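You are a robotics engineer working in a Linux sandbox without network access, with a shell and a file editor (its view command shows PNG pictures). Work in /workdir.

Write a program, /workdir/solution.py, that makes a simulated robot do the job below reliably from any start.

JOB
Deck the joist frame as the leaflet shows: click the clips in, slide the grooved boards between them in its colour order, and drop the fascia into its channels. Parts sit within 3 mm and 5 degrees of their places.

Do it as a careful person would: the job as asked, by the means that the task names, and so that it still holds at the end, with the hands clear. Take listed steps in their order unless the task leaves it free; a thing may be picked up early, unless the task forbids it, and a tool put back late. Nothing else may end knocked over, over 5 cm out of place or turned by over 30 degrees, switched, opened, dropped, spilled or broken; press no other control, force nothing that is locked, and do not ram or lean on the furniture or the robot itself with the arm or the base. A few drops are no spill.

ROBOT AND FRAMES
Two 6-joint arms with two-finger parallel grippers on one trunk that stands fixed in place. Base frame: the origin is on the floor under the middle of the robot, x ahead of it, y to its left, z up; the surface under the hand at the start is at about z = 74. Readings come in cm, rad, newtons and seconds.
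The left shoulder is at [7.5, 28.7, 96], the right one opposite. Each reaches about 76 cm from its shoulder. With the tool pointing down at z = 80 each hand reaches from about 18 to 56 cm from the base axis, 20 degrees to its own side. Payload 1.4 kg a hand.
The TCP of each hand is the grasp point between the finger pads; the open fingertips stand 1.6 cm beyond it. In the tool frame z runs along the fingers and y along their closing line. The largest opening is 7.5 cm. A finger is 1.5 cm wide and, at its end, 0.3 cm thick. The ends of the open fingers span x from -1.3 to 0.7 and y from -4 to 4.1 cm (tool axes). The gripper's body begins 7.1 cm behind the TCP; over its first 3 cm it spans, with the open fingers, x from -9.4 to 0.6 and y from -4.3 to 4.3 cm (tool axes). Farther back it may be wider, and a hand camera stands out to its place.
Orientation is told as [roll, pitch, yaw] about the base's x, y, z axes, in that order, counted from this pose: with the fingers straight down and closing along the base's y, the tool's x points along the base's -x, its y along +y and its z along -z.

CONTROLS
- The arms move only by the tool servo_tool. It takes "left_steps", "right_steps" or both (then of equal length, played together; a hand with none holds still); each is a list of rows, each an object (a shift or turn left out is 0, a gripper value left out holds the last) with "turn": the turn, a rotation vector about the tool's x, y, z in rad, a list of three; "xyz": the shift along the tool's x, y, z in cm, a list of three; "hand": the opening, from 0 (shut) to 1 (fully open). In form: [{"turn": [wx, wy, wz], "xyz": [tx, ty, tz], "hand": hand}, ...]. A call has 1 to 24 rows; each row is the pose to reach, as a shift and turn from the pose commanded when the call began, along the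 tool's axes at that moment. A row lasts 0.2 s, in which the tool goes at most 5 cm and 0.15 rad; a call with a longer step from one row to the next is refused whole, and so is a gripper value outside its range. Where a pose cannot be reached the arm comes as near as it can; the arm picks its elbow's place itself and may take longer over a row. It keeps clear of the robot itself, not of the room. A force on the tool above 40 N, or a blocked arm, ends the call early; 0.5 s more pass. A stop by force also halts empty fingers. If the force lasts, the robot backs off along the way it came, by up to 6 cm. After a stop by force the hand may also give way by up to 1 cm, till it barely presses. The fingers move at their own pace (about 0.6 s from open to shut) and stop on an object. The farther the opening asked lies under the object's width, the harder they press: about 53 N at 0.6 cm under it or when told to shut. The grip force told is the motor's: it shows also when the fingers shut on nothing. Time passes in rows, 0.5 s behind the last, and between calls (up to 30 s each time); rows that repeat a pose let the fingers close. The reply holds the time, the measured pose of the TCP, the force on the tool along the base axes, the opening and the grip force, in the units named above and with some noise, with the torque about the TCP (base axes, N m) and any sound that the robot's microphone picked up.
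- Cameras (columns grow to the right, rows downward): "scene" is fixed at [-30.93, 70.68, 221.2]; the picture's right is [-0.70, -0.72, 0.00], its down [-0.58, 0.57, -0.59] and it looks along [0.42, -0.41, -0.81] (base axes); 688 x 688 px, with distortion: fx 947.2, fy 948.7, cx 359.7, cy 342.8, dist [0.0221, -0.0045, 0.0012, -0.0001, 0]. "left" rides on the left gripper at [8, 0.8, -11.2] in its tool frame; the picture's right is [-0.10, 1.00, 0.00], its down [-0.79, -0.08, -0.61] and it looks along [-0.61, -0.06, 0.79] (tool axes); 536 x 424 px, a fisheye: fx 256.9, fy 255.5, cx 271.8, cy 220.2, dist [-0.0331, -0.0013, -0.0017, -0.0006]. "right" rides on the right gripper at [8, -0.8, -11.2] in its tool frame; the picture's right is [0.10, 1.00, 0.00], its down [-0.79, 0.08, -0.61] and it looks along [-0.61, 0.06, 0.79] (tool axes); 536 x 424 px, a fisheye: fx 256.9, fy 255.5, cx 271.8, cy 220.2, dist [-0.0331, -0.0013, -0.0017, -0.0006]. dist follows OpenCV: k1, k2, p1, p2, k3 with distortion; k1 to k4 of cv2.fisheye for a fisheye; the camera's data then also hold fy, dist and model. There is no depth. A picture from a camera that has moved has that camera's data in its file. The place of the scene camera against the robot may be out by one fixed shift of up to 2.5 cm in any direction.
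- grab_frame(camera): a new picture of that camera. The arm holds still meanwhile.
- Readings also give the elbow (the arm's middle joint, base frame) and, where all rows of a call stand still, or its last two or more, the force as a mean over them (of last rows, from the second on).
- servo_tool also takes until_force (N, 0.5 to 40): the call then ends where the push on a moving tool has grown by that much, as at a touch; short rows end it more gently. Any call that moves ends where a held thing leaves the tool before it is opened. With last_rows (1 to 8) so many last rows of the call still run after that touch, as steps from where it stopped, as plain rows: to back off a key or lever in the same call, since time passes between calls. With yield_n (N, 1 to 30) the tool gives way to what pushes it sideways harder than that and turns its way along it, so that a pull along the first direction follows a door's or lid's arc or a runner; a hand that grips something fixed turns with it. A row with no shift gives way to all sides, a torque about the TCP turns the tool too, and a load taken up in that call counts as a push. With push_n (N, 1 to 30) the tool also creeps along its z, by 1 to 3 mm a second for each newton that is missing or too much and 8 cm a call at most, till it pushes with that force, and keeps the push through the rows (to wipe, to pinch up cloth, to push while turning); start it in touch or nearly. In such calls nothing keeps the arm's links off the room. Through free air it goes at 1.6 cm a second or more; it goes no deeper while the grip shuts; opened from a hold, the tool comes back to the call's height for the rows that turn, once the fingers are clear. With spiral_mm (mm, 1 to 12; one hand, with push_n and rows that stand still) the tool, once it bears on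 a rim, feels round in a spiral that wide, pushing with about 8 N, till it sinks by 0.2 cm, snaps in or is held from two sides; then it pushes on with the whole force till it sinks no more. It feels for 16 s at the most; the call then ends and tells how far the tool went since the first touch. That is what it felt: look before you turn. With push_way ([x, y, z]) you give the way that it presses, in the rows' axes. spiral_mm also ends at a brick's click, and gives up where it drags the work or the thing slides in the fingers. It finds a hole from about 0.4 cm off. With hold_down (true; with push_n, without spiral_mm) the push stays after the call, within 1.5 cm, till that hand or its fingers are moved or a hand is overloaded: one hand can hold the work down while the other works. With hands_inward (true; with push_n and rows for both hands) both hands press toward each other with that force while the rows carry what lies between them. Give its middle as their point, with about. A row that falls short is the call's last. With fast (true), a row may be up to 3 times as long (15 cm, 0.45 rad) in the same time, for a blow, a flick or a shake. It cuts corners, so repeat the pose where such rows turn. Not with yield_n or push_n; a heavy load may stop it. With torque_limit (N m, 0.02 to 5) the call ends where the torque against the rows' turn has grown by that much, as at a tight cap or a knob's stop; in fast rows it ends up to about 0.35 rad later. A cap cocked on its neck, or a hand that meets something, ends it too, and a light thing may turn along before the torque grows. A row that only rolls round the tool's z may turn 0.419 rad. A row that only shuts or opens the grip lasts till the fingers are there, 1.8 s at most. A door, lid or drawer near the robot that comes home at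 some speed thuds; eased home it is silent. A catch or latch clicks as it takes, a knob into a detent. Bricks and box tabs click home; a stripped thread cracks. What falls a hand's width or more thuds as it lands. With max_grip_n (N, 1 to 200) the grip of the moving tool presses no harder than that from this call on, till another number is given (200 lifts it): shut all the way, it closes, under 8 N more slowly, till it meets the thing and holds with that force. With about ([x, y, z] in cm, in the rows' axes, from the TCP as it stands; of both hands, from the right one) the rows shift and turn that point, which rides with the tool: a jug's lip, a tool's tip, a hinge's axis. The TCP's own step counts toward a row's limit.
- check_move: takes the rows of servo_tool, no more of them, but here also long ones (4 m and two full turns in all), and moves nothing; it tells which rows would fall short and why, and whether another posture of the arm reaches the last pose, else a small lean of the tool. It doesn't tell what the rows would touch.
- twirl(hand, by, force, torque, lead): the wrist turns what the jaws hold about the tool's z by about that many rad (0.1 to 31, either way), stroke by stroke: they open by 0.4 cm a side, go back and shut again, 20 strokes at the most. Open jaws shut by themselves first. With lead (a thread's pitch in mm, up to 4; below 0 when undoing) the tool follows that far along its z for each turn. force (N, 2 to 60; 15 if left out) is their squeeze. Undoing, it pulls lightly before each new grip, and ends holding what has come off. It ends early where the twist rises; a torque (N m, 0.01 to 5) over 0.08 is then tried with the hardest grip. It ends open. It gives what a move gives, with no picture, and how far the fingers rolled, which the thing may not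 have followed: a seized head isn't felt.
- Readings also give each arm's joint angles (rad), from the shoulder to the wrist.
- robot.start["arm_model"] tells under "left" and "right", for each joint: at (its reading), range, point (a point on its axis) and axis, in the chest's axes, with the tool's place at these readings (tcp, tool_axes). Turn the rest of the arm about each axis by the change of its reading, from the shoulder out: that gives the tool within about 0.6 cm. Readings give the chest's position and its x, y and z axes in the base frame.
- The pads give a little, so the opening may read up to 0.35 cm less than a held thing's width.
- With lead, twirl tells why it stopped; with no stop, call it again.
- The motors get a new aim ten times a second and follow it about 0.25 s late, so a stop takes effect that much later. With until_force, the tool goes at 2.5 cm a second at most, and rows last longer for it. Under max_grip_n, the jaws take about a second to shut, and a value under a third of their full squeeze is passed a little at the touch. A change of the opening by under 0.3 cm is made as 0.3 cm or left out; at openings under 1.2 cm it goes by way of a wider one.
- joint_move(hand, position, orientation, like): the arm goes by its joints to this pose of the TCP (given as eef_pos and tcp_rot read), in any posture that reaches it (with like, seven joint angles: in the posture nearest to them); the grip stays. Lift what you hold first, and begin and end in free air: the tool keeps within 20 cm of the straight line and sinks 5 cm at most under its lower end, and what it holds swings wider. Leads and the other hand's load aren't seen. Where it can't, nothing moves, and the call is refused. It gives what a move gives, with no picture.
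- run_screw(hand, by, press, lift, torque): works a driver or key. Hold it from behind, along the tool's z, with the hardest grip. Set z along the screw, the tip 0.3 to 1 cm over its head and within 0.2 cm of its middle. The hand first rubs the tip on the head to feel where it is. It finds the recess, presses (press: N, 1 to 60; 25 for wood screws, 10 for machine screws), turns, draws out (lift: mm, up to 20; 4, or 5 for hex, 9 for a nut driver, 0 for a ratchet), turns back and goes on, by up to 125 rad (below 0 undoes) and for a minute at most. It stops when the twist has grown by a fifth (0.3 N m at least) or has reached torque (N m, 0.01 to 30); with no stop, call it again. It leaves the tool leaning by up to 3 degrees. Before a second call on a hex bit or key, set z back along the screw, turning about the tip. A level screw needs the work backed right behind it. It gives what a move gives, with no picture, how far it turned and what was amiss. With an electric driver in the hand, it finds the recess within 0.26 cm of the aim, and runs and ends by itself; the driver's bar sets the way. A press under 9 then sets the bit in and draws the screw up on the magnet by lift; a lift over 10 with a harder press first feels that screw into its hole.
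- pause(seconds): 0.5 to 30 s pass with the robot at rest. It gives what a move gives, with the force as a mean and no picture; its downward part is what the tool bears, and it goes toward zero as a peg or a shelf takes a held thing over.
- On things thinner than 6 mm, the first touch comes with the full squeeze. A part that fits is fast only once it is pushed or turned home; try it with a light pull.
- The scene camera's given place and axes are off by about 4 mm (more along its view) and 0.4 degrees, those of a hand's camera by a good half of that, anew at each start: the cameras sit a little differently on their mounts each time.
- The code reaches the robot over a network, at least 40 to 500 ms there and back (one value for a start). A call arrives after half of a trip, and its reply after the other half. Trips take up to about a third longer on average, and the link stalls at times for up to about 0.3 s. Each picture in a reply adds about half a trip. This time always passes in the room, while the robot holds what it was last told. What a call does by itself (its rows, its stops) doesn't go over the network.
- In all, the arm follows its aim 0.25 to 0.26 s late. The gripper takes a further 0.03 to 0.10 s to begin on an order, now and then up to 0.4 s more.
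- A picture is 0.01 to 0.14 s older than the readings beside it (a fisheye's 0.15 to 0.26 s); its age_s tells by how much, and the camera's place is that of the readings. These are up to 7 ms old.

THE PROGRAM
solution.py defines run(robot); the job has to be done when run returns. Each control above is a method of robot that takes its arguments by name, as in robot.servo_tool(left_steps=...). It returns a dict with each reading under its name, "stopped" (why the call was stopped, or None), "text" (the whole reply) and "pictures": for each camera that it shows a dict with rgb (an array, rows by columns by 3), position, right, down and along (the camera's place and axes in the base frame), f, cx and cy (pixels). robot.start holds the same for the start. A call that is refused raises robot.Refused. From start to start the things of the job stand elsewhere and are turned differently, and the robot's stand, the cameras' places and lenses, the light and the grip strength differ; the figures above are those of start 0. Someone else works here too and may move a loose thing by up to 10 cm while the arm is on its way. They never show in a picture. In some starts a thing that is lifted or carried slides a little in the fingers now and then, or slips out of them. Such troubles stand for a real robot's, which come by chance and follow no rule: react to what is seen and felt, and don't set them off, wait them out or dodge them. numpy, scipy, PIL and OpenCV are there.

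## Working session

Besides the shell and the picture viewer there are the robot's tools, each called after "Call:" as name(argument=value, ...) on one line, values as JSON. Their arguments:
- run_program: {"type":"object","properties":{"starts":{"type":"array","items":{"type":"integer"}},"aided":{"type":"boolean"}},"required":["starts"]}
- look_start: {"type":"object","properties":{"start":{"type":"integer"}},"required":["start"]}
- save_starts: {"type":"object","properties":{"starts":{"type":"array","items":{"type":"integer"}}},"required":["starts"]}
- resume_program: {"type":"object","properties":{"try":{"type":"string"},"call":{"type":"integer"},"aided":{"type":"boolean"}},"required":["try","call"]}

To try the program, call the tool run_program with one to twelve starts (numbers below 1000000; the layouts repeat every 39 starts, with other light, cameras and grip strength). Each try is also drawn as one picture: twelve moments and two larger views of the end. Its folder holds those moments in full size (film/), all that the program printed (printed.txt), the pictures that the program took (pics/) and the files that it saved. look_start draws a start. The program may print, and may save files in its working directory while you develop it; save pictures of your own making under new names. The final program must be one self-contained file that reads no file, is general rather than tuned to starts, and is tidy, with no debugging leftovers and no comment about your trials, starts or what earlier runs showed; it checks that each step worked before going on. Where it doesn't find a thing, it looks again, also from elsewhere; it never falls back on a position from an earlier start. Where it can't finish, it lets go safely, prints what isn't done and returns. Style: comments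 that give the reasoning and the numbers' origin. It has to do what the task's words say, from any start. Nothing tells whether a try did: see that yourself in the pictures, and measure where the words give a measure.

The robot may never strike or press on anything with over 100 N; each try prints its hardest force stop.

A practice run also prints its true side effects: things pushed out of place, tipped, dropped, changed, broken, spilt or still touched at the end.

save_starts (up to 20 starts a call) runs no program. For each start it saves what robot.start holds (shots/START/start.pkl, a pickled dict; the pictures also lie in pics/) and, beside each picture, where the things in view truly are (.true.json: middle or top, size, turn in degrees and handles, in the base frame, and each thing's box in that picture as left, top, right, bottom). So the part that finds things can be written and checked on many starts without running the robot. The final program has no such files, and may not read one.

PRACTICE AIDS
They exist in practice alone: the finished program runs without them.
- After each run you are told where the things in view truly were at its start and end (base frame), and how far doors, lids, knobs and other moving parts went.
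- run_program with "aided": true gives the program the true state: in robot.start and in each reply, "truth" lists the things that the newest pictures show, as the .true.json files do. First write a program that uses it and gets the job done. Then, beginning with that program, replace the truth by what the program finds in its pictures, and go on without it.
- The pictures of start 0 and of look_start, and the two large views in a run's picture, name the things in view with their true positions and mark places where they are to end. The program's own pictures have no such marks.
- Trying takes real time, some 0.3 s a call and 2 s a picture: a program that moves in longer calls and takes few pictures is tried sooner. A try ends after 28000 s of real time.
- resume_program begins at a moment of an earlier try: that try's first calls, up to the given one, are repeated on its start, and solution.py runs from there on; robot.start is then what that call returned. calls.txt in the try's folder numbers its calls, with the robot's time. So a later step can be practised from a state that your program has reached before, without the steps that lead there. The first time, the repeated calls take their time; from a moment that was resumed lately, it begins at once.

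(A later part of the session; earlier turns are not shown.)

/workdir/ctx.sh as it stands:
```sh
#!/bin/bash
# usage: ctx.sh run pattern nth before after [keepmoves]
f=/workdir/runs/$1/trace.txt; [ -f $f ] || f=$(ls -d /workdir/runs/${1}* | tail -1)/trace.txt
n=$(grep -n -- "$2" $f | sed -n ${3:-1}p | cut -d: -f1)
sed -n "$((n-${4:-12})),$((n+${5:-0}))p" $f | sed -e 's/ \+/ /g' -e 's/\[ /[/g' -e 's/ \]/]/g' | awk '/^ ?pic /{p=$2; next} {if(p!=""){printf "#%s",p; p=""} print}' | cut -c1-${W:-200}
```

Call:
run_program(starts=[66,70,78,80,83,85,86,88,89,93,99,100], aided=true)

```text
start 66: the program ran to its end; ended at 736 s after 410 calls; force stops 0; side effects: none; picture: runs/039_start66/film.png
truly, at the start (base frame, cm): grey grooved board middle [58.7, 26.5, 75.2], turned -94.0 degrees; beige grooved board middle [60.8, 36.8, 75.2], turned 91.0 degrees; red grooved board middle [38.5, 34.8, 75.2], turned -37.0 degrees; white fascia board middle [36.8, -16.2, 77.7], turned -95.0 degrees; black deck clip middle [51.6, -15.6, 76.6], turned -110.0 degrees; black deck clip middle [50.3, -19.2, 76.6], turned -110.0 degrees; black deck clip middle [49.1, -22.8, 76.6], turned -110.0 degrees; black deck clip middle [47.8, -26.3, 76.6], turned -110.0 degrees; black deck clip middle [56.3, -17.3, 76.6], turned -110.0 degrees; black deck clip middle [55.1, -20.9, 76.6], turned -110.0 degrees; black deck clip middle [53.8, -24.4, 76.6], turned -110.0 degrees; black deck clip middle [52.5, -28.0, 76.6], turned -110.0 degrees; folded blue t-shirt middle [44.8, -60.2, 77.1], turned -89.0 degrees; folded blue t-shirt middle [45.1, -59.8, 75.0], turned -91.0 degrees; clip holder middle [52.1, -21.8, 75.0], turned -110.0 degrees
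truly, at the end (base frame, cm): grey grooved board middle [53.2, 11.4, 80.2], turned -90.0 degrees; beige grooved board middle [53.3, 5.0, 80.2], turned 90.0 degrees; red grooved board middle [53.3, -1.4, 80.2], turned -90.0 degrees; white fascia board middle [43.8, 5.0, 77.7], turned -90.0 degrees; black deck clip middle [58.2, 14.6, 79.6], turned -90.0 degrees; black deck clip middle [58.2, -4.6, 79.6], turned -90.0 degrees; black deck clip middle [48.2, 14.6, 79.6], turned -90.0 degrees; black deck clip middle [58.2, 8.2, 79.6], turned -90.0 degrees; black deck clip middle [58.2, 1.8, 79.6], turned -90.0 degrees; black deck clip middle [48.2, 8.2, 79.6], turned -90.0 degrees; black deck clip middle [48.2, 1.8, 79.6], turned -90.0 degrees; black deck clip middle [48.2, -4.6, 79.6], turned -90.0 degrees; clip holder middle [51.3, -21.9, 75.0], turned -109.0 degrees; orange border piece middle [47.2, 53.9, 75.1], turned -1.0 degrees; folded blue t-shirt middle [44.8, -60.2, 77.1], turned -89.0 degrees; folded blue t-shirt middle [45.1, -59.8, 75.0], turned -91.0 degrees
! rim
! back out red board [-6.1   0.03 -0.31]
! []
 125 pics 792s

start 70: the program ran to its end; ended at 1059 s after 582 calls; force stops 0; side effects: none; picture: runs/039_start70/film.png
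truly, at the start (base frame, cm): grey grooved board middle [48.4, 31.8, 75.2], turned -101.0 degrees; beige grooved board middle [49.3, 42.2, 75.2], turned -96.0 degrees; red grooved board middle [28.5, 37.9, 75.2], turned 17.0 degrees; white fascia board middle [26.3, -8.3, 77.7], turned -60.0 degrees; black deck clip middle [48.1, -12.5, 76.6], turned -105.0 degrees; black deck clip middle [47.1, -16.2, 76.6], turned -105.0 degrees; black deck clip middle [46.2, -19.9, 76.6], turned -105.0 degrees; black deck clip middle [45.2, -23.6, 76.6], turned -105.0 degrees; black deck clip middle [52.9, -13.8, 76.6], turned -105.0 degrees; black deck clip middle [52.0, -17.5, 76.6], turned -105.0 degrees; black deck clip middle [51.0, -21.1, 76.6], turned -105.0 degrees; black deck clip middle [50.0, -24.8, 76.6], turned -105.0 degrees; folded blue t-shirt middle [34.8, -55.2, 77.1], turned -89.0 degrees; folded blue t-shirt middle [35.1, -54.8, 75.0], turned -91.0 degrees; deck leaflet middle [68.6, 13.8, 87.3], turned -91.0 degrees; clip holder middle [49.1, -18.7, 75.0], turned -105.0 degrees
truly, at the end (base frame, cm): grey grooved board middle [43.3, 16.5, 80.2], turned -90.0 degrees; beige grooved board middle [43.2, 10.0, 80.2], turned -90.0 degrees; red grooved board middle [43.3, 3.7, 80.2], turned 90.0 degrees; white fascia board middle [33.7, 10.0, 77.7], turned -90.0 degrees; black deck clip middle [48.2, 19.6, 79.6], turned -89.0 degrees; black deck clip middle [48.2, 0.4, 79.6], turned -90.0 degrees; black deck clip middle [38.2, 19.6, 79.6], turned -90.0 degrees; black deck clip middle [48.2, 13.2, 79.6], turned -89.0 degrees; black deck clip middle [38.2, 13.2, 79.6], turned -90.0 degrees; black deck clip middle [38.2, 6.8, 79.6], turned -90.0 degrees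; black deck clip middle [38.2, 0.4, 79.6], turned -90.0 degrees; clip holder middle [48.5, -18.7, 75.0], turned -105.0 degrees; folded blue t-shirt middle [34.8, -55.2, 77.1], turned -89.0 degrees; folded blue t-shirt middle [35.1, -54.8, 75.0], turned -91.0 degrees; orange border piece middle [37.2, 58.9, 75.1], turned -1.0 degrees; deck leaflet middle [68.6, 13.8, 87.3], turned -91.0 degrees
! rim
! rim
! rim
! 442.1 434.9 the grey board has been moved
! 823.5 719.5 the fascia does not enter its channels
! 884.0 880.2 the left arm was stopped on its way
! []
 186 pics 1109s

start 78: the program ran to its end; ended at 920 s after 505 calls; force stops 0; side effects: none; picture: runs/039_start78/film.png
truly, at the start (base frame, cm): grey grooved board middle [67.3, 26.1, 75.2], turned -98.0 degrees; beige grooved board middle [59.8, 37.1, 75.2], turned -91.0 degrees; red grooved board middle [35.6, 23.8, 75.2], turned 30.0 degrees; white fascia board middle [32.8, -18.5, 77.7], turned -101.0 degrees; black deck clip middle [41.6, -18.4, 76.6], turned -83.0 degrees; black deck clip middle [42.0, -22.1, 76.6], turned -83.0 degrees; black deck clip middle [42.4, -25.9, 76.6], turned -83.0 degrees; black deck clip middle [42.8, -29.7, 76.6], turned -83.0 degrees; black deck clip middle [46.5, -17.8, 76.6], turned -83.0 degrees; black deck clip middle [46.9, -21.6, 76.6], turned -83.0 degrees; black deck clip middle [47.4, -25.4, 76.6], turned -83.0 degrees; black deck clip middle [47.8, -29.1, 76.6], turned -83.0 degrees; folded blue t-shirt middle [44.8, -60.2, 77.1], turned -89.0 degrees; folded blue t-shirt middle [45.1, -59.8, 75.0], turned -91.0 degrees; clip holder middle [44.7, -23.7, 75.0], turned -83.0 degrees
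truly, at the end (base frame, cm): grey grooved board middle [53.3, 11.4, 80.2], turned -90.0 degrees; beige grooved board middle [53.3, 5.0, 80.2], turned -90.0 degrees; red grooved board middle [53.3, -1.4, 80.2], turned 90.0 degrees; white fascia board middle [43.8, 5.0, 77.7], turned -90.0 degrees; black deck clip middle [58.2, 14.6, 79.6], turned -90.0 degrees; black deck clip middle [58.2, 8.2, 79.6], turned -90.0 degrees; black deck clip middle [58.2, 1.8, 79.6], turned -91.0 degrees; black deck clip middle [58.2, -4.6, 79.6], turned -91.0 degrees; black deck clip middle [48.2, 14.6, 79.6], turned -90.0 degrees; black deck clip middle [48.2, 8.2, 79.6], turned -90.0 degrees; black deck clip middle [48.2, 1.8, 79.6], turned -90.0 degrees; black deck clip middle [48.2, -4.6, 79.6], turned -91.0 degrees; clip holder middle [44.0, -24.1, 75.0], turned -83.0 degrees; orange border piece middle [47.2, 53.9, 75.1], turned -1.0 degrees; folded blue t-shirt middle [44.8, -60.2, 77.1], turned -89.0 degrees
! rim
! back out grey board [-6.14 -0.06 -0.82]
! 608.3 594.2 what the left hand held has slipped out
! 716.6 704.2 what the left hand held has slipped out
! 824.5 ['heard: thud']
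! 809.5 824.5 what the right hand held has slipped out
! tamp fascia [ 0.9  -0.06]
! []
 151 pics 984s

start 80: the program ran to its end; ended at 895 s after 502 calls; force stops 0; side effects: none; picture: runs/039_start80/film.png
truly, at the start (base frame, cm): grey grooved board middle [52.5, 23.2, 75.2], turned -91.0 degrees; beige grooved board middle [56.6, 33.4, 75.2], turned -80.0 degrees; red grooved board middle [30.3, 19.3, 75.2], turned -166.0 degrees; white fascia board middle [28.1, -19.4, 77.7], turned -83.0 degrees; black deck clip middle [39.2, -25.2, 76.6], turned -78.0 degrees; black deck clip middle [39.9, -28.9, 76.6], turned -78.0 degrees; black deck clip middle [40.7, -32.7, 76.6], turned -78.0 degrees; black deck clip middle [41.5, -36.4, 76.6], turned -78.0 degrees; black deck clip middle [44.1, -24.2, 76.6], turned -78.0 degrees; black deck clip middle [44.8, -27.9, 76.6], turned -78.0 degrees; black deck clip middle [45.6, -31.7, 76.6], turned -78.0 degrees; black deck clip middle [46.4, -35.4, 76.6], turned -78.0 degrees; clip holder middle [42.8, -30.3, 75.0], turned -78.0 degrees
truly, at the end (base frame, cm): grey grooved board middle [48.3, 6.4, 80.2], turned -90.0 degrees; beige grooved board middle [48.2, 0.0, 80.2], turned -89.0 degrees; red grooved board middle [48.3, -6.4, 80.2], turned -90.0 degrees; white fascia board middle [23.3, -27.3, 74.8], turned -92.0 degrees; black deck clip middle [53.2, -3.2, 79.6], turned -90.0 degrees; black deck clip middle [53.2, -9.6, 79.6], turned -90.0 degrees; black deck clip middle [53.2, 3.2, 79.6], turned -90.0 degrees; black deck clip middle [53.2, 9.6, 79.6], turned -91.0 degrees; black deck clip middle [43.2, 9.6, 79.6], turned -89.0 degrees; black deck clip middle [43.2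, 3.2, 79.6], turned -89.0 degrees; black deck clip middle [43.2, -3.2, 79.6], turned -90.0 degrees; black deck clip middle [43.2, -9.6, 79.6], turned -90.0 degrees; clip holder middle [42.3, -30.3, 75.0], turned -78.0 degrees; orange border piece middle [42.2, 48.9, 75.1], turned -1.0 degrees; brown border piece middle [42.2, 55.5, 75.1], turned 1.0 degrees; orange border piece middle [58.2, 48.9, 75.1], turned -1.0 degrees
! rim
! 341.0 356.1 what the right hand held has slipped out
! 410.7 391.3 the fascia is nowhere to be seen
! 462.6 442.9 the fascia is nowhere to be seen
! 514.7 494.9 the fascia is nowhere to be seen
! 566.6 546.9 the fascia is nowhere to be seen
! back out grey board [-7.05  0.21 -0.82]
! back out beige board [-6.28  0.39 -0.21]
! push again 0.21027541398610694
! 882.3 886.1 no hand can move the fascia to a better place
! 882.3 886.1 no hand can move the fascia to a better place
! 882.3 886.1 no hand can move the fascia to a better place
! 882.3 886.1 no hand can move the fascia to a better place
! 882.3 886.1 no hand can move the fascia to a better place
! 882.3 886.1 no hand can move the fascia to a better place
! ['the fascia']
 185 pics 989s

start 83: the program ran to its end; ended at 790 s after 436 calls; force stops 0; side effects: none; picture: runs/039_start83/film.png
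truly, at the start (base frame, cm): grey grooved board middle [46.1, 33.2, 75.2], turned -94.0 degrees; beige grooved board middle [55.3, 44.5, 75.2], turned -87.0 degrees; red grooved board middle [26.1, 31.7, 75.2], turned -4.0 degrees; white fascia board middle [25.0, -5.5, 77.7], turned -88.0 degrees; black deck clip middle [42.3, -11.9, 76.6], turned -130.0 degrees; black deck clip middle [39.9, -14.8, 76.6], turned -130.0 degrees; black deck clip middle [37.4, -17.7, 76.6], turned -130.0 degrees; black deck clip middle [35.0, -20.6, 76.6], turned -130.0 degrees; black deck clip middle [46.1, -15.1, 76.6], turned -130.0 degrees; black deck clip middle [43.7, -18.0, 76.6], turned -130.0 degrees; black deck clip middle [41.3, -20.9, 76.6], turned -130.0 degrees; black deck clip middle [38.9, -23.8, 76.6], turned -130.0 degrees; clip holder middle [40.6, -17.8, 75.0], turned -130.0 degrees; deck leaflet middle [70.0, -3.3, 87.3], turned -85.0 degrees
truly, at the end (base frame, cm): grey grooved board middle [43.2, 16.4, 80.2], turned -90.0 degrees; beige grooved board middle [43.2, 10.0, 80.2], turned -90.0 degrees; red grooved board middle [43.2, 3.6, 80.2], turned -90.0 degrees; white fascia board middle [33.8, 10.0, 77.7], turned -90.0 degrees; black deck clip middle [48.2, 19.6, 79.6], turned -90.0 degrees; black deck clip middle [48.2, 0.4, 79.6], turned -90.0 degrees; black deck clip middle [38.2, 19.6, 79.6], turned -90.0 degrees; black deck clip middle [38.2, 13.2, 79.6], turned -90.0 degrees; black deck clip middle [38.2, 6.8, 79.6], turned -89.0 degrees; black deck clip middle [38.2, 0.4, 79.6], turned -90.0 degrees; clip holder middle [40.1, -17.7, 75.0], turned -128.0 degrees; folded blue t-shirt middle [34.7, -55.2, 77.1], turned -89.0 degrees; folded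 blue t-shirt middle [35.0, -54.8, 75.0], turned -91.0 degrees; orange border piece middle [37.2, 58.9, 75.1], turned -1.0 degrees
! rim
! rim
! rim
! 515.7 509.7 the beige board is not where it was
! back out beige board [-7.02 -0.47 -1.83]
! push again 0.16239010347344518
! []
 128 pics 851s

start 85: the program ran to its end; ended at 866 s after 428 calls; force stops 0; side effects: deck fascia on the floor; picture: runs/039_start85/film.png
truly, at the start (base frame, cm): grey grooved board middle [64.2, 30.3, 75.2], turned -96.0 degrees; beige grooved board middle [53.3, 44.6, 75.2], turned 33.0 degrees; red grooved board middle [32.0, 35.9, 75.2], turned 8.0 degrees; white fascia board middle [36.0, -9.5, 77.7], turned -85.0 degrees; black deck clip middle [48.8, -14.7, 76.6], turned -95.0 degrees; black deck clip middle [48.5, -18.5, 76.6], turned -95.0 degrees; black deck clip middle [48.2, -22.3, 76.6], turned -95.0 degrees; black deck clip middle [47.9, -26.1, 76.6], turned -95.0 degrees; black deck clip middle [53.8, -15.1, 76.6], turned -95.0 degrees; black deck clip middle [53.5, -18.9, 76.6], turned -95.0 degrees; black deck clip middle [53.2, -22.7, 76.6], turned -95.0 degrees; black deck clip middle [52.9, -26.5, 76.6], turned -95.0 degrees; folded blue t-shirt middle [44.8, -55.2, 77.1], turned -89.0 degrees; folded blue t-shirt middle [45.1, -54.8, 75.0], turned -91.0 degrees; clip holder middle [50.9, -20.6, 75.0], turned -95.0 degrees
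truly, at the end (base frame, cm): grey grooved board middle [64.2, 30.3, 75.2], turned -96.0 degrees; beige grooved board middle [53.3, 44.6, 75.2], turned 33.0 degrees; red grooved board middle [32.0, 35.9, 75.2], turned 8.0 degrees; white fascia board middle [30.7, -34.8, 0.8], turned -111.0 degrees; black deck clip middle [58.2, 19.6, 79.6], turned -89.0 degrees; black deck clip middle [58.2, 13.2, 79.6], turned -89.0 degrees; black deck clip middle [58.2, 0.4, 79.6], turned -89.0 degrees; black deck clip middle [48.2, 19.6, 79.6], turned -90.0 degrees; black deck clip middle [48.2, 13.2, 79.6], turned -89.0 degrees; black deck clip middle [48.2, 6.8, 79.6], turned -89.0 degrees; black deck clip middle [48.2, 0.4, 79.6], turned -91.0 degrees; black deck clip middle [58.2, 6.8, 79.6], turned -89.0 degrees; clip holder middle [50.0, -20.5, 75.0], turned -95.0 degrees; folded blue t-shirt middle [44.8, -55.2, 77.1], turned -89.0 degrees; folded blue t-shirt middle [45.1, -54.8, 75.0], turned -91.0 degrees; orange border piece middle [47.2, 58.9, 75.1], turned -1.0 degrees
! 174.7 192.0 the right arm does not reach that far
! rim
! rim
! rim
! 687.6 ['heard: thud']
! 671.5 687.6 what the right hand held has slipped out
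! 692.4 ['heard: thud, thud']
! 747.6 726.9 the fascia is nowhere to be seen
! 758.2 776.8 the right arm was stopped on its way
! 785.9 804.6 the right arm was stopped on its way
! 814.1 832.8 the right arm was stopped on its way
! 842.2 860.8 the right arm was stopped on its way
! ['the grey board']
 134 pics 814s

start 86: the program ran to its end; ended at 971 s after 455 calls; force stops 0; side effects: none; picture: runs/039_start86/film.png
truly, at the start (base frame, cm): grey grooved board middle [60.9, 27.0, 75.2], turned -79.0 degrees; beige grooved board middle [57.8, 39.8, 75.2], turned -91.0 degrees; red grooved board middle [38.9, 31.4, 75.2], turned 140.0 degrees; white fascia board middle [35.5, -16.6, 77.7], turned -109.0 degrees; black deck clip middle [45.3, -18.3, 76.6], turned -88.0 degrees; black deck clip middle [45.4, -22.1, 76.6], turned -88.0 degrees; black deck clip middle [45.5, -25.9, 76.6], turned -88.0 degrees; black deck clip middle [45.6, -29.7, 76.6], turned -88.0 degrees; black deck clip middle [50.4, -22.0, 76.6], turned -88.0 degrees; black deck clip middle [50.5, -25.8, 76.6], turned -88.0 degrees; black deck clip middle [50.6, -29.6, 76.6], turned -88.0 degrees; folded blue t-shirt middle [44.8, -60.2, 77.1], turned -89.0 degrees; folded blue t-shirt middle [45.1, -59.8, 75.0], turned -91.0 degrees; clip holder middle [48.0, -24.0, 75.0], turned -88.0 degrees
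truly, at the end (base frame, cm): grey grooved board middle [53.2, 11.4, 80.2], turned -90.0 degrees; beige grooved board middle [53.3, 5.0, 80.2], turned -90.0 degrees; red grooved board middle [53.3, -1.4, 80.2], turned 90.0 degrees; white fascia board middle [43.8, 5.1, 77.7], turned -90.0 degrees; black deck clip middle [58.2, 14.6, 79.6], turned -90.0 degrees; black deck clip middle [58.2, 8.2, 79.6], turned -89.0 degrees; black deck clip middle [58.2, -4.6, 79.6], turned -91.0 degrees; black deck clip middle [58.2, 1.8, 79.6], turned -92.0 degrees; black deck clip middle [48.2, 14.6, 79.6], turned -90.0 degrees; black deck clip middle [48.2, 8.2, 79.6], turned -91.0 degrees; black deck clip middle [48.2, 1.8, 79.6], turned -90.0 degrees; black deck clip middle [48.2, -4.6, 79.6], turned -90.0 degrees; clip holder middle [46.6, -24.3, 75.0], turned -89.0 degrees; orange border piece middle [47.2, 53.9, 75.1], turned -1.0 degrees; folded blue t-shirt middle [44.8, -60.2, 77.1], turned -89.0 degrees; folded blue t-shirt middle [45.1, -59.8, 75.0], turned -91.0 degrees
! rim
! rim
! rim
! rim
! rim
! rim
! 188.2 290.6 the clip does not find its slot
! rim
! rim
! []
 137 pics 954s

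start 88: the program ran to its end; ended at 959 s after 524 calls; force stops 0; side effects: none; picture: runs/039_start88/film.png
truly, at the start (base frame, cm): grey grooved board middle [63.1, 26.1, 75.2], turned -89.0 degrees; beige grooved board middle [64.3, 37.8, 75.2], turned -87.0 degrees; red grooved board middle [42.9, 31.8, 75.2], turned 172.0 degrees; white fascia board middle [34.9, -22.7, 77.7], turned -86.0 degrees; black deck clip middle [46.3, -18.6, 76.6], turned -71.0 degrees; black deck clip middle [47.6, -22.2, 76.6], turned -71.0 degrees; black deck clip middle [48.8, -25.8, 76.6], turned -71.0 degrees; black deck clip middle [50.0, -29.4, 76.6], turned -71.0 degrees; black deck clip middle [51.0, -17.0, 76.6], turned -71.0 degrees; black deck clip middle [52.3, -20.6, 76.6], turned -71.0 degrees; black deck clip middle [53.5, -24.2, 76.6], turned -71.0 degrees; black deck clip middle [54.8, -27.8, 76.6], turned -71.0 degrees; clip holder middle [50.5, -23.2, 75.0], turned -71.0 degrees
truly, at the end (base frame, cm): grey grooved board middle [58.3, 11.4, 80.2], turned -90.0 degrees; beige grooved board middle [58.2, 5.0, 80.2], turned -90.0 degrees; red grooved board middle [58.3, -1.4, 80.2], turned 90.0 degrees; white fascia board middle [48.7, 5.0, 77.7], turned -90.0 degrees; black deck clip middle [63.2, 14.6, 79.6], turned -90.0 degrees; black deck clip middle [63.2, 8.2, 79.6], turned -89.0 degrees; black deck clip middle [63.2, -4.6, 79.6], turned -91.0 degrees; black deck clip middle [53.2, 14.6, 79.6], turned -89.0 degrees; black deck clip middle [53.2, 8.2, 79.6], turned -90.0 degrees; black deck clip middle [53.2, 1.8, 79.6], turned -90.0 degrees; black deck clip middle [53.2, -4.6, 79.6], turned -90.0 degrees; black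 deck clip middle [63.2, 1.8, 79.6], turned -91.0 degrees; clip holder middle [49.5, -23.4, 75.0], turned -70.0 degrees; orange border piece middle [52.2, 53.9, 75.1], turned -1.0 degrees
! rim
! rim
! rim
! back out red board [-5.99 -0.14 -0.4 ]
! back out red board [-5.99 -0.18 -0.53]
! []
 161 pics 961s

start 89: the program ran to its end; ended at 1007 s after 573 calls; force stops 0; side effects: none; picture: runs/039_start89/film.png
truly, at the start (base frame, cm): grey grooved board middle [63.3, 19.1, 75.2], turned -89.0 degrees; beige grooved board middle [62.1, 28.2, 75.2], turned -77.0 degrees; red grooved board middle [40.1, 16.9, 75.2], turned 21.0 degrees; white fascia board middle [38.3, -32.1, 77.7], turned -67.0 degrees; black deck clip middle [51.4, -29.6, 76.6], turned -89.0 degrees; black deck clip middle [51.5, -33.4, 76.6], turned -89.0 degrees; black deck clip middle [51.6, -37.2, 76.6], turned -89.0 degrees; black deck clip middle [51.7, -41.0, 76.6], turned -89.0 degrees; black deck clip middle [56.4, -29.5, 76.6], turned -89.0 degrees; black deck clip middle [56.5, -33.3, 76.6], turned -89.0 degrees; black deck clip middle [56.6, -37.1, 76.6], turned -89.0 degrees; black deck clip middle [56.7, -40.9, 76.6], turned -89.0 degrees; clip holder middle [54.0, -35.3, 75.0], turned -89.0 degrees
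truly, at the end (base frame, cm): grey grooved board middle [58.3, 1.4, 80.2], turned -90.0 degrees; beige grooved board middle [58.3, -5.0, 80.2], turned -90.0 degrees; red grooved board middle [58.2, -11.4, 80.2], turned 90.0 degrees; white fascia board middle [48.8, -4.9, 77.7], turned 90.0 degrees; black deck clip middle [63.2, 4.6, 79.6], turned -89.0 degrees; black deck clip middle [63.2, -14.6, 79.6], turned -91.0 degrees; black deck clip middle [53.2, -14.6, 79.6], turned -91.0 degrees; black deck clip middle [63.2, -1.8, 79.6], turned -91.0 degrees; black deck clip middle [53.2, 4.6, 79.6], turned -89.0 degrees; black deck clip middle [53.2, -1.8, 79.6], turned -91.0 degrees; clip holder middle [53.3, -35.2, 75.0], turned -88.0 degrees; orange border piece middle [52.2, 43.9, 75.1], turned -1.0 degrees; brown border piece middle [52.2, 50.5, 75.1], turned 1.0 degrees
! rim
! rim
! back out beige board [-6.17 -0.08 -0.23]
! back out beige board [-6.14 -0.27 -0.19]
! push again 0.16137075640991938
! back out red board [-6.06 -0.2  -0.3 ]
! back out red board [-6.12 -0.27 -0.31]
! back out red board [-6.09 -0.16 -0.33]
! back out red board [-6.11  0.14  1.01]
! back out red board [-6.14 -0.19 -0.32]
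! back out red board [-6.05  0.16  1.02]
! back out red board [-6.08 -0.42 -0.42]
! 800.5 712.6 the red board does not go between the clips
! back out red board [-6.05 -0.03 -0.21]
! back out red board [-6.08 -0.2  -0.31]
! back out red board [-6.1  -0.3  -0.28]
! []
 177 pics 1058s

start 93: the program ran to its end; ended at 675 s after 357 calls; force stops 0; side effects: none; picture: runs/039_start93/film.png
truly, at the start (base frame, cm): grey grooved board middle [52.3, 16.8, 75.2], turned -98.0 degrees; beige grooved board middle [52.1, 29.4, 75.2], turned -89.0 degrees; red grooved board middle [25.5, 16.5, 75.2], turned -30.0 degrees; white fascia board middle [20.8, -22.6, 77.7], turned -100.0 degrees; black deck clip middle [33.5, -28.6, 76.6], turned -63.0 degrees; black deck clip middle [35.3, -31.9, 76.6], turned -63.0 degrees; black deck clip middle [37.0, -35.3, 76.6], turned -63.0 degrees; black deck clip middle [38.7, -38.7, 76.6], turned -63.0 degrees; black deck clip middle [38.0, -26.3, 76.6], turned -63.0 degrees; black deck clip middle [39.7, -29.7, 76.6], turned -63.0 degrees; black deck clip middle [41.5, -33.1, 76.6], turned -63.0 degrees; black deck clip middle [43.2, -36.4, 76.6], turned -63.0 degrees; clip holder middle [38.4, -32.5, 75.0], turned -63.0 degrees; deck leaflet middle [66.4, -14.4, 87.3], turned -98.0 degrees
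truly, at the end (base frame, cm): grey grooved board middle [43.2, 1.4, 80.2], turned -90.0 degrees; beige grooved board middle [43.3, -5.0, 80.2], turned -90.0 degrees; red grooved board middle [43.3, -11.4, 80.2], turned -90.0 degrees; white fascia board middle [33.7, -4.9, 77.7], turned -90.0 degrees; black deck clip middle [48.2, 4.6, 79.6], turned -90.0 degrees; black deck clip middle [48.2, -1.8, 79.6], turned -90.0 degrees; black deck clip middle [48.2, -8.2, 79.6], turned -91.0 degrees; black deck clip middle [48.2, -14.6, 79.6], turned -90.0 degrees; black deck clip middle [38.2, 4.6, 79.6], turned -90.0 degrees; black deck clip middle [38.2, -1.8, 79.6], turned -90.0 degrees; black deck clip middle [38.2, -8.2, 79.6], turned -90.0 degrees; black deck clip middle [38.2, -14.6, 79.6], turned -90.0 degrees; clip holder middle [37.9, -32.5, 75.0], turned -63.0 degrees; orange border piece middle [37.2, 43.9, 75.1], turned -1.0 degrees; brown border piece middle [37.2, 50.5, 75.1], turned 1.0 degrees; orange border piece middle [53.2, 43.9, 75.1], turned -1.0 degrees
! 439.4 434.2 the beige board is not where it was
! []
 110 pics 761s

start 99: the program ran to its end; ended at 861 s after 500 calls; force stops 0; side effects: none; picture: runs/039_start99/film.png
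truly, at the start (base frame, cm): grey grooved board middle [56.7, 18.4, 75.2], turned -86.0 degrees; beige grooved board middle [61.2, 28.3, 75.2], turned -83.0 degrees; red grooved board middle [31.5, 12.5, 75.2], turned 18.0 degrees; white fascia board middle [34.9, -20.6, 77.7], turned -62.0 degrees; black deck clip middle [52.5, -29.8, 76.6], turned -116.0 degrees; black deck clip middle [50.8, -33.2, 76.6], turned -116.0 degrees; black deck clip middle [49.1, -36.6, 76.6], turned -116.0 degrees; black deck clip middle [47.4, -40.0, 76.6], turned -116.0 degrees; black deck clip middle [57.0, -32.0, 76.6], turned -116.0 degrees; black deck clip middle [55.3, -35.4, 76.6], turned -116.0 degrees; black deck clip middle [53.6, -38.8, 76.6], turned -116.0 degrees; black deck clip middle [51.9, -42.2, 76.6], turned -116.0 degrees; folded blue t-shirt middle [39.7, -70.2, 77.1], turned -89.0 degrees; folded blue t-shirt middle [40.0, -69.8, 75.0], turned -91.0 degrees; clip holder middle [52.2, -36.0, 75.0], turned -116.0 degrees
truly, at the end (base frame, cm): grey grooved board middle [48.3, 1.4, 80.2], turned -90.0 degrees; beige grooved board middle [48.2, -5.0, 80.2], turned -90.0 degrees; red grooved board middle [48.3, -11.3, 80.2], turned -90.0 degrees; white fascia board middle [38.7, -5.0, 77.7], turned 90.0 degrees; black deck clip middle [53.2, -1.8, 79.6], turned -90.0 degrees; black deck clip middle [53.2, 4.6, 79.6], turned -90.0 degrees; black deck clip middle [53.2, -14.6, 79.6], turned -90.0 degrees; black deck clip middle [43.2, 4.6, 79.6], turned -90.0 degrees; black deck clip middle [43.2, -1.8, 79.6], turned -90.0 degrees; black deck clip middle [43.2, -8.2, 79.6], turned -90.0 degrees; black deck clip middle [43.2, -14.6, 79.6], turned -90.0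 degrees; orange border piece middle [42.2, 43.9, 75.1], turned -1.0 degrees; clip holder middle [51.3, -35.9, 75.0], turned -115.0 degrees; brown border piece middle [42.2, 50.5, 75.1], turned 1.0 degrees; orange border piece middle [58.2, 43.9, 75.1], turned -1.0 degrees; brown border piece middle [42.2, 57.1, 75.1], turned 1.0 degrees
! rim
! rim
! back out red board [-5.46 -0.53 -0.58]
! back out red board [-6.12  0.03 -0.55]
! back out red board [-6.11 -0.26 -1.09]
! back out red board [-6.06 -0.07 -0.69]
! back out red board [-6.28  0.   -0.54]
! back out red board [-3.09 -0.88 -2.13]
! back out red board [-5.91 -0.24 -0.75]
! 554.5 654.1 the red board does not go between the clips
! back out red board [-6.09 -0.02 -0.67]
! []
 152 pics 989s

start 100: the program ran to its end; ended at 613 s after 331 calls; force stops 0; side effects: none; picture: runs/039_start100/film.png
truly, at the start (base frame, cm): grey grooved board middle [44.4, 20.9, 75.2], turned -96.0 degrees; beige grooved board middle [43.7, 30.4, 75.2], turned -89.0 degrees; red grooved board middle [22.4, 25.3, 75.2], turned 7.0 degrees; white fascia board middle [26.7, -27.6, 77.7], turned -122.0 degrees; black deck clip middle [43.2, -26.1, 76.6], turned -86.0 degrees; black deck clip middle [43.4, -29.9, 76.6], turned -86.0 degrees; black deck clip middle [43.7, -33.7, 76.6], turned -86.0 degrees; black deck clip middle [44.0, -37.5, 76.6], turned -86.0 degrees; black deck clip middle [48.2, -25.8, 76.6], turned -86.0 degrees; black deck clip middle [48.4, -29.6, 76.6], turned -86.0 degrees; black deck clip middle [48.7, -33.4, 76.6], turned -86.0 degrees; black deck clip middle [49.0, -37.2, 76.6], turned -86.0 degrees; clip holder middle [46.1, -31.7, 75.0], turned -86.0 degrees
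truly, at the end (base frame, cm): grey grooved board middle [43.3, 6.4, 80.2], turned -90.0 degrees; beige grooved board middle [43.3, 0.0, 80.2], turned -90.0 degrees; red grooved board middle [43.3, -6.4, 80.2], turned 90.0 degrees; white fascia board middle [33.7, 0.0, 77.7], turned -90.0 degrees; black deck clip middle [48.2, 3.2, 79.6], turned -91.0 degrees; black deck clip middle [48.2, 9.6, 79.6], turned -91.0 degrees; black deck clip middle [48.2, -9.6, 79.6], turned -91.0 degrees; black deck clip middle [38.2, 9.6, 79.6], turned -90.0 degrees; black deck clip middle [38.2, 3.2, 79.6], turned -90.0 degrees; black deck clip middle [38.2, -3.2, 79.6], turned -90.0 degrees; black deck clip middle [38.2, -9.6, 79.6], turned -91.0 degrees; clip holder middle [45.4, -31.6, 75.0], turned -86.0 degrees; orange border piece middle [37.2, 48.9, 75.1], turned -1.0 degrees; brown border piece middle [37.2, 55.5, 75.1], turned 1.0 degrees; orange border piece middle [53.2, 48.9, 75.1], turned -1.0 degrees; brown border piece middle [37.2, 62.1, 75.1], turned 1.0 degrees
! []
 100 pics 697s
```

```bash
cd /workdir && W=250 ./ctx.sh 039_start85 'slipped out' 1 22 3; echo; W=250 ./ctx.sh 039_start80 'slipped out' 1 12 1; echo;  W=250 ./ctx.sh 039_start78 'right hand held has slipped out' 1 6 1; W=250 ./ctx.sh 039_start85 'stopped on its way' 1 4 0;  W=250 ./ctx.sh 039_start70 'stopped on its way' 1 8 0
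```

```text
 review clip holder [1. 1.]
 review beige board [0.95 1.]
 review grey board [0.99 0.86]
RELOCATE fascia right 3 3.335007458599013 [-24. -27. 2.5] [0. 0. 90.]
 l t=671.5 n=9 at [28.37 45.09 101.79] lag [0.37 0.09 -0.21] F [0.5 -1.3 -0.4] gap 7.5/0 
 r t=676.5 n=21 at [35.94 -9.89 87.31] lag [-0.31 -0.28 0.11] F [-1.2 -1.4 0.3] gap 2.89/0 
#94 frame 0.98/168 offset [-0.27 0.34 0.26] twist [5. -1.54 -0.]
 fascia 0.99/134 moved [1.64 0.06 -0.72] [0.06 1.77 0.28]
 at [36.21 -9.78 81.5] [0. 0. 94.96] twist [5. -1.54 -0.]
 r t=678.7 n=5 at [36.24 -9.47 84.35] lag [-0.26 -0.14 0.26] F [0.3 0.3 0.4] gap 2.89/0 
 r t=679.8 n=2 at [36.09 -9.6 84.13] lag [-0.36 -0.13 0.19] F [0.3 -0.2 0.3] gap 2.89/0 
#95 frame 0.96/149 offset [-0.36 0.52 0.18] twist [5.06 -1.58 -0.02]
 fascia 0.84/147 moved [1.03 -0.01 -0.4] [-0.83 1.08 -0.18]
 at [36.22 -9.78 81.5] [0. 0. 94.78] twist [5.06 -1.58 -0.02]
 r t=682.0 n=5 at [36.2 -9.4 81.24] lag [-0.37 0.08 0.24] F [-0.2 -0.1 -0.4] gap 2.89/0 
 grasp off [0.21 -0.02 0.04] [0.07 -0.51 0.28]
 r t=683.5 n=3 at [36.2 -9.43 81.18] lag [-0.37 0.05 0.18] F [-0.7 0. -0.4] gap 1.56/60 
 r t=685.1 n=4 at [35.88 -9.72 83.25] lag [-0.69 -0.24 -0.75] F [-2.8 -1.4 -1.7] gap 1.56/61 
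 r t=687.6 n=12 at [29.11 -16.94 87.97] lag [-0.26 0.07 3.73] F [-0.2 -1.6 2.1] gap 0.0/46 ['heard: thud', 'stopped in row 9 (right hand): the held thing left the tool; the commanded pose is now the measured one']
! 687.6 ['heard: thud']
Setback: what the right hand held has slipped out.
! 671.5 687.6 what the right hand held has slipped out
 r t=692.4 n=20 at [31.01 -26.82 101.78] lag [0.01 0.18 -0.22] F [-0.1 -0.2 -1.2] gap 0.0/46 ['heard: thud, thud']
! 692.4 ['heard: thud, thud']

 fascia 0.99/153 moved [1.11 0.14 -0.5] [-0.32 1.03 -0.09]
 at [28.16 -19.48 81.5] [0. 0. 97.46] twist [-1.45 -2.53 -1.36]
 r t=348.0 n=5 at [28.08 -19.3 84.25] lag [-0.54 -0.56 0.01] F [-0.1 -0.3 0.8] gap 2.88/0 
#57 frame 0.99/166 offset [0.14 -0.18 0.27] twist [-1.51 -2.54 -1.56]
 fascia 0.89/149 moved [1.1 0.03 -0.3] [-0.26 1.14 -0.09]
 at [28.13 -19.48 81.5] [0. 0. 97.37] twist [-1.51 -2.54 -1.56]
 r t=350.0 n=5 at [28.21 -19.29 81.27] lag [-0.44 -0.53 0.08] F [0.2 0.5 0.4] gap 2.88/0 
 grasp off [0.01 -0.1 0.06] [-0.25 0.02 0.55]
 r t=351.8 n=3 at [28.18 -19.28 81.18] lag [-0.47 -0.52 -0.01] F [0.1 0.2 0.4] gap 1.55/57 
 r t=353.3 n=4 at [27.89 -19.4 83.64] lag [-0.76 -0.64 -0.55] F [-0.7 0.5 -2.6] gap 1.55/57 
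 r t=356.1 n=11 at [26.83 -27.28 84.27] lag [-0.42 -0.37 0.] F [-0.4 -0.3 1.6] gap 0.0/44 ['stopped in row 11 (right hand): the held thing left the tool; the commanded pose is now the measured one']
Setback: what the right hand held has slipped out.
! 341.0 356.1 what the right hand held has slipped out

 r t=820.1 n=2 at [31.87 -22.29 81.1] lag [0.32 -0.16 0.22] F [0.3 -0.1 -0.9] gap 2.94/0 
 grasp off [-0.01 0.06 -0.11] [-0.09 0.01 0.24]
 r t=821.6 n=3 at [31.86 -22.3 81.11] lag [0.31 -0.17 0.23] F [0.3 0.5 0.7] gap 1.58/53 
 r t=823.0 n=4 at [31.44 -22.32 83.49] lag [-0.11 -0.19 -0.39] F [0.7 -0.4 -4.] gap 1.58/53 
 r t=824.5 n=10 at [35.05 -21.39 91.72] lag [-7.39 -2.27 0.12] F [-0.7 0.6 -1.3] gap 0.0/37 ['heard: thud', 'stopped in row 5 (right hand): the held thing left the tool; the commanded pose is now the measured one']
! 824.5 ['heard: thud']
Setback: what the right hand held has slipped out.
! 809.5 824.5 what the right hand held has slipped out
 fascia 0.48/121 like [0.99]
 fascia 0.48/119 like [0.99]
 fascia 0.48/119 like [0.99]
 r t=775.0 n=15 at [26.93 -10.66 101.64] lag [0.93 -2.66 -0.36] F [-2.5 -2.5 -2.5] gap 7.5/0 ['right hand out of reach, approached as far as the arm can: row 11 (row 11: joint 4 at its end (1 is at the shoulder); short by 0.8 cm and 0.017 rad)']
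Setback: the right arm was stopped on its way.
 l t=864.7 n=4 at [29.77 -13.83 82.79] lag [0.03 0.24 -1.26] F [-0.6 1.7 -2.8] gap 1.56/58 
 l t=869.0 n=18 at [31.12 10.06 91.5] lag [0.03 -0.03 -0.39] F [2.3 -1.9 -2.] gap 1.56/58 
 l t=873.0 n=17 at [32.32 34.1 91.72] lag [-0.09 0.1 -0.17] F [-1.3 0. -1.9] gap 1.56/59 
POST 0.158 apart 4.2 [-14. -23. 21.] lean 20 yaw 0
 r t=880.2 n=14 at [29.07 -13.39 99.62] lag [-0.25 -0.1 -0.38] F [-0.2 -0.7 -0.4] gap 1.45/0 
#150 frame 0.98/173 offset [0.05 -0.29 -0.16] twist [0.5 0.87 1.55]
 l t=882.4 n=11 at [32.49 18.23 90.73] lag [0.08 8.23 0.34] F [-0.9 0.9 -2.7] gap 1.56/58 ['left hand out of reach, approached as far as the arm can: row 6 (row 6: joint 6 at its end (1 is at the shoulder); short by 2.0 cm and 0.0 rad)']
Setback: the left arm was stopped on its way.
```

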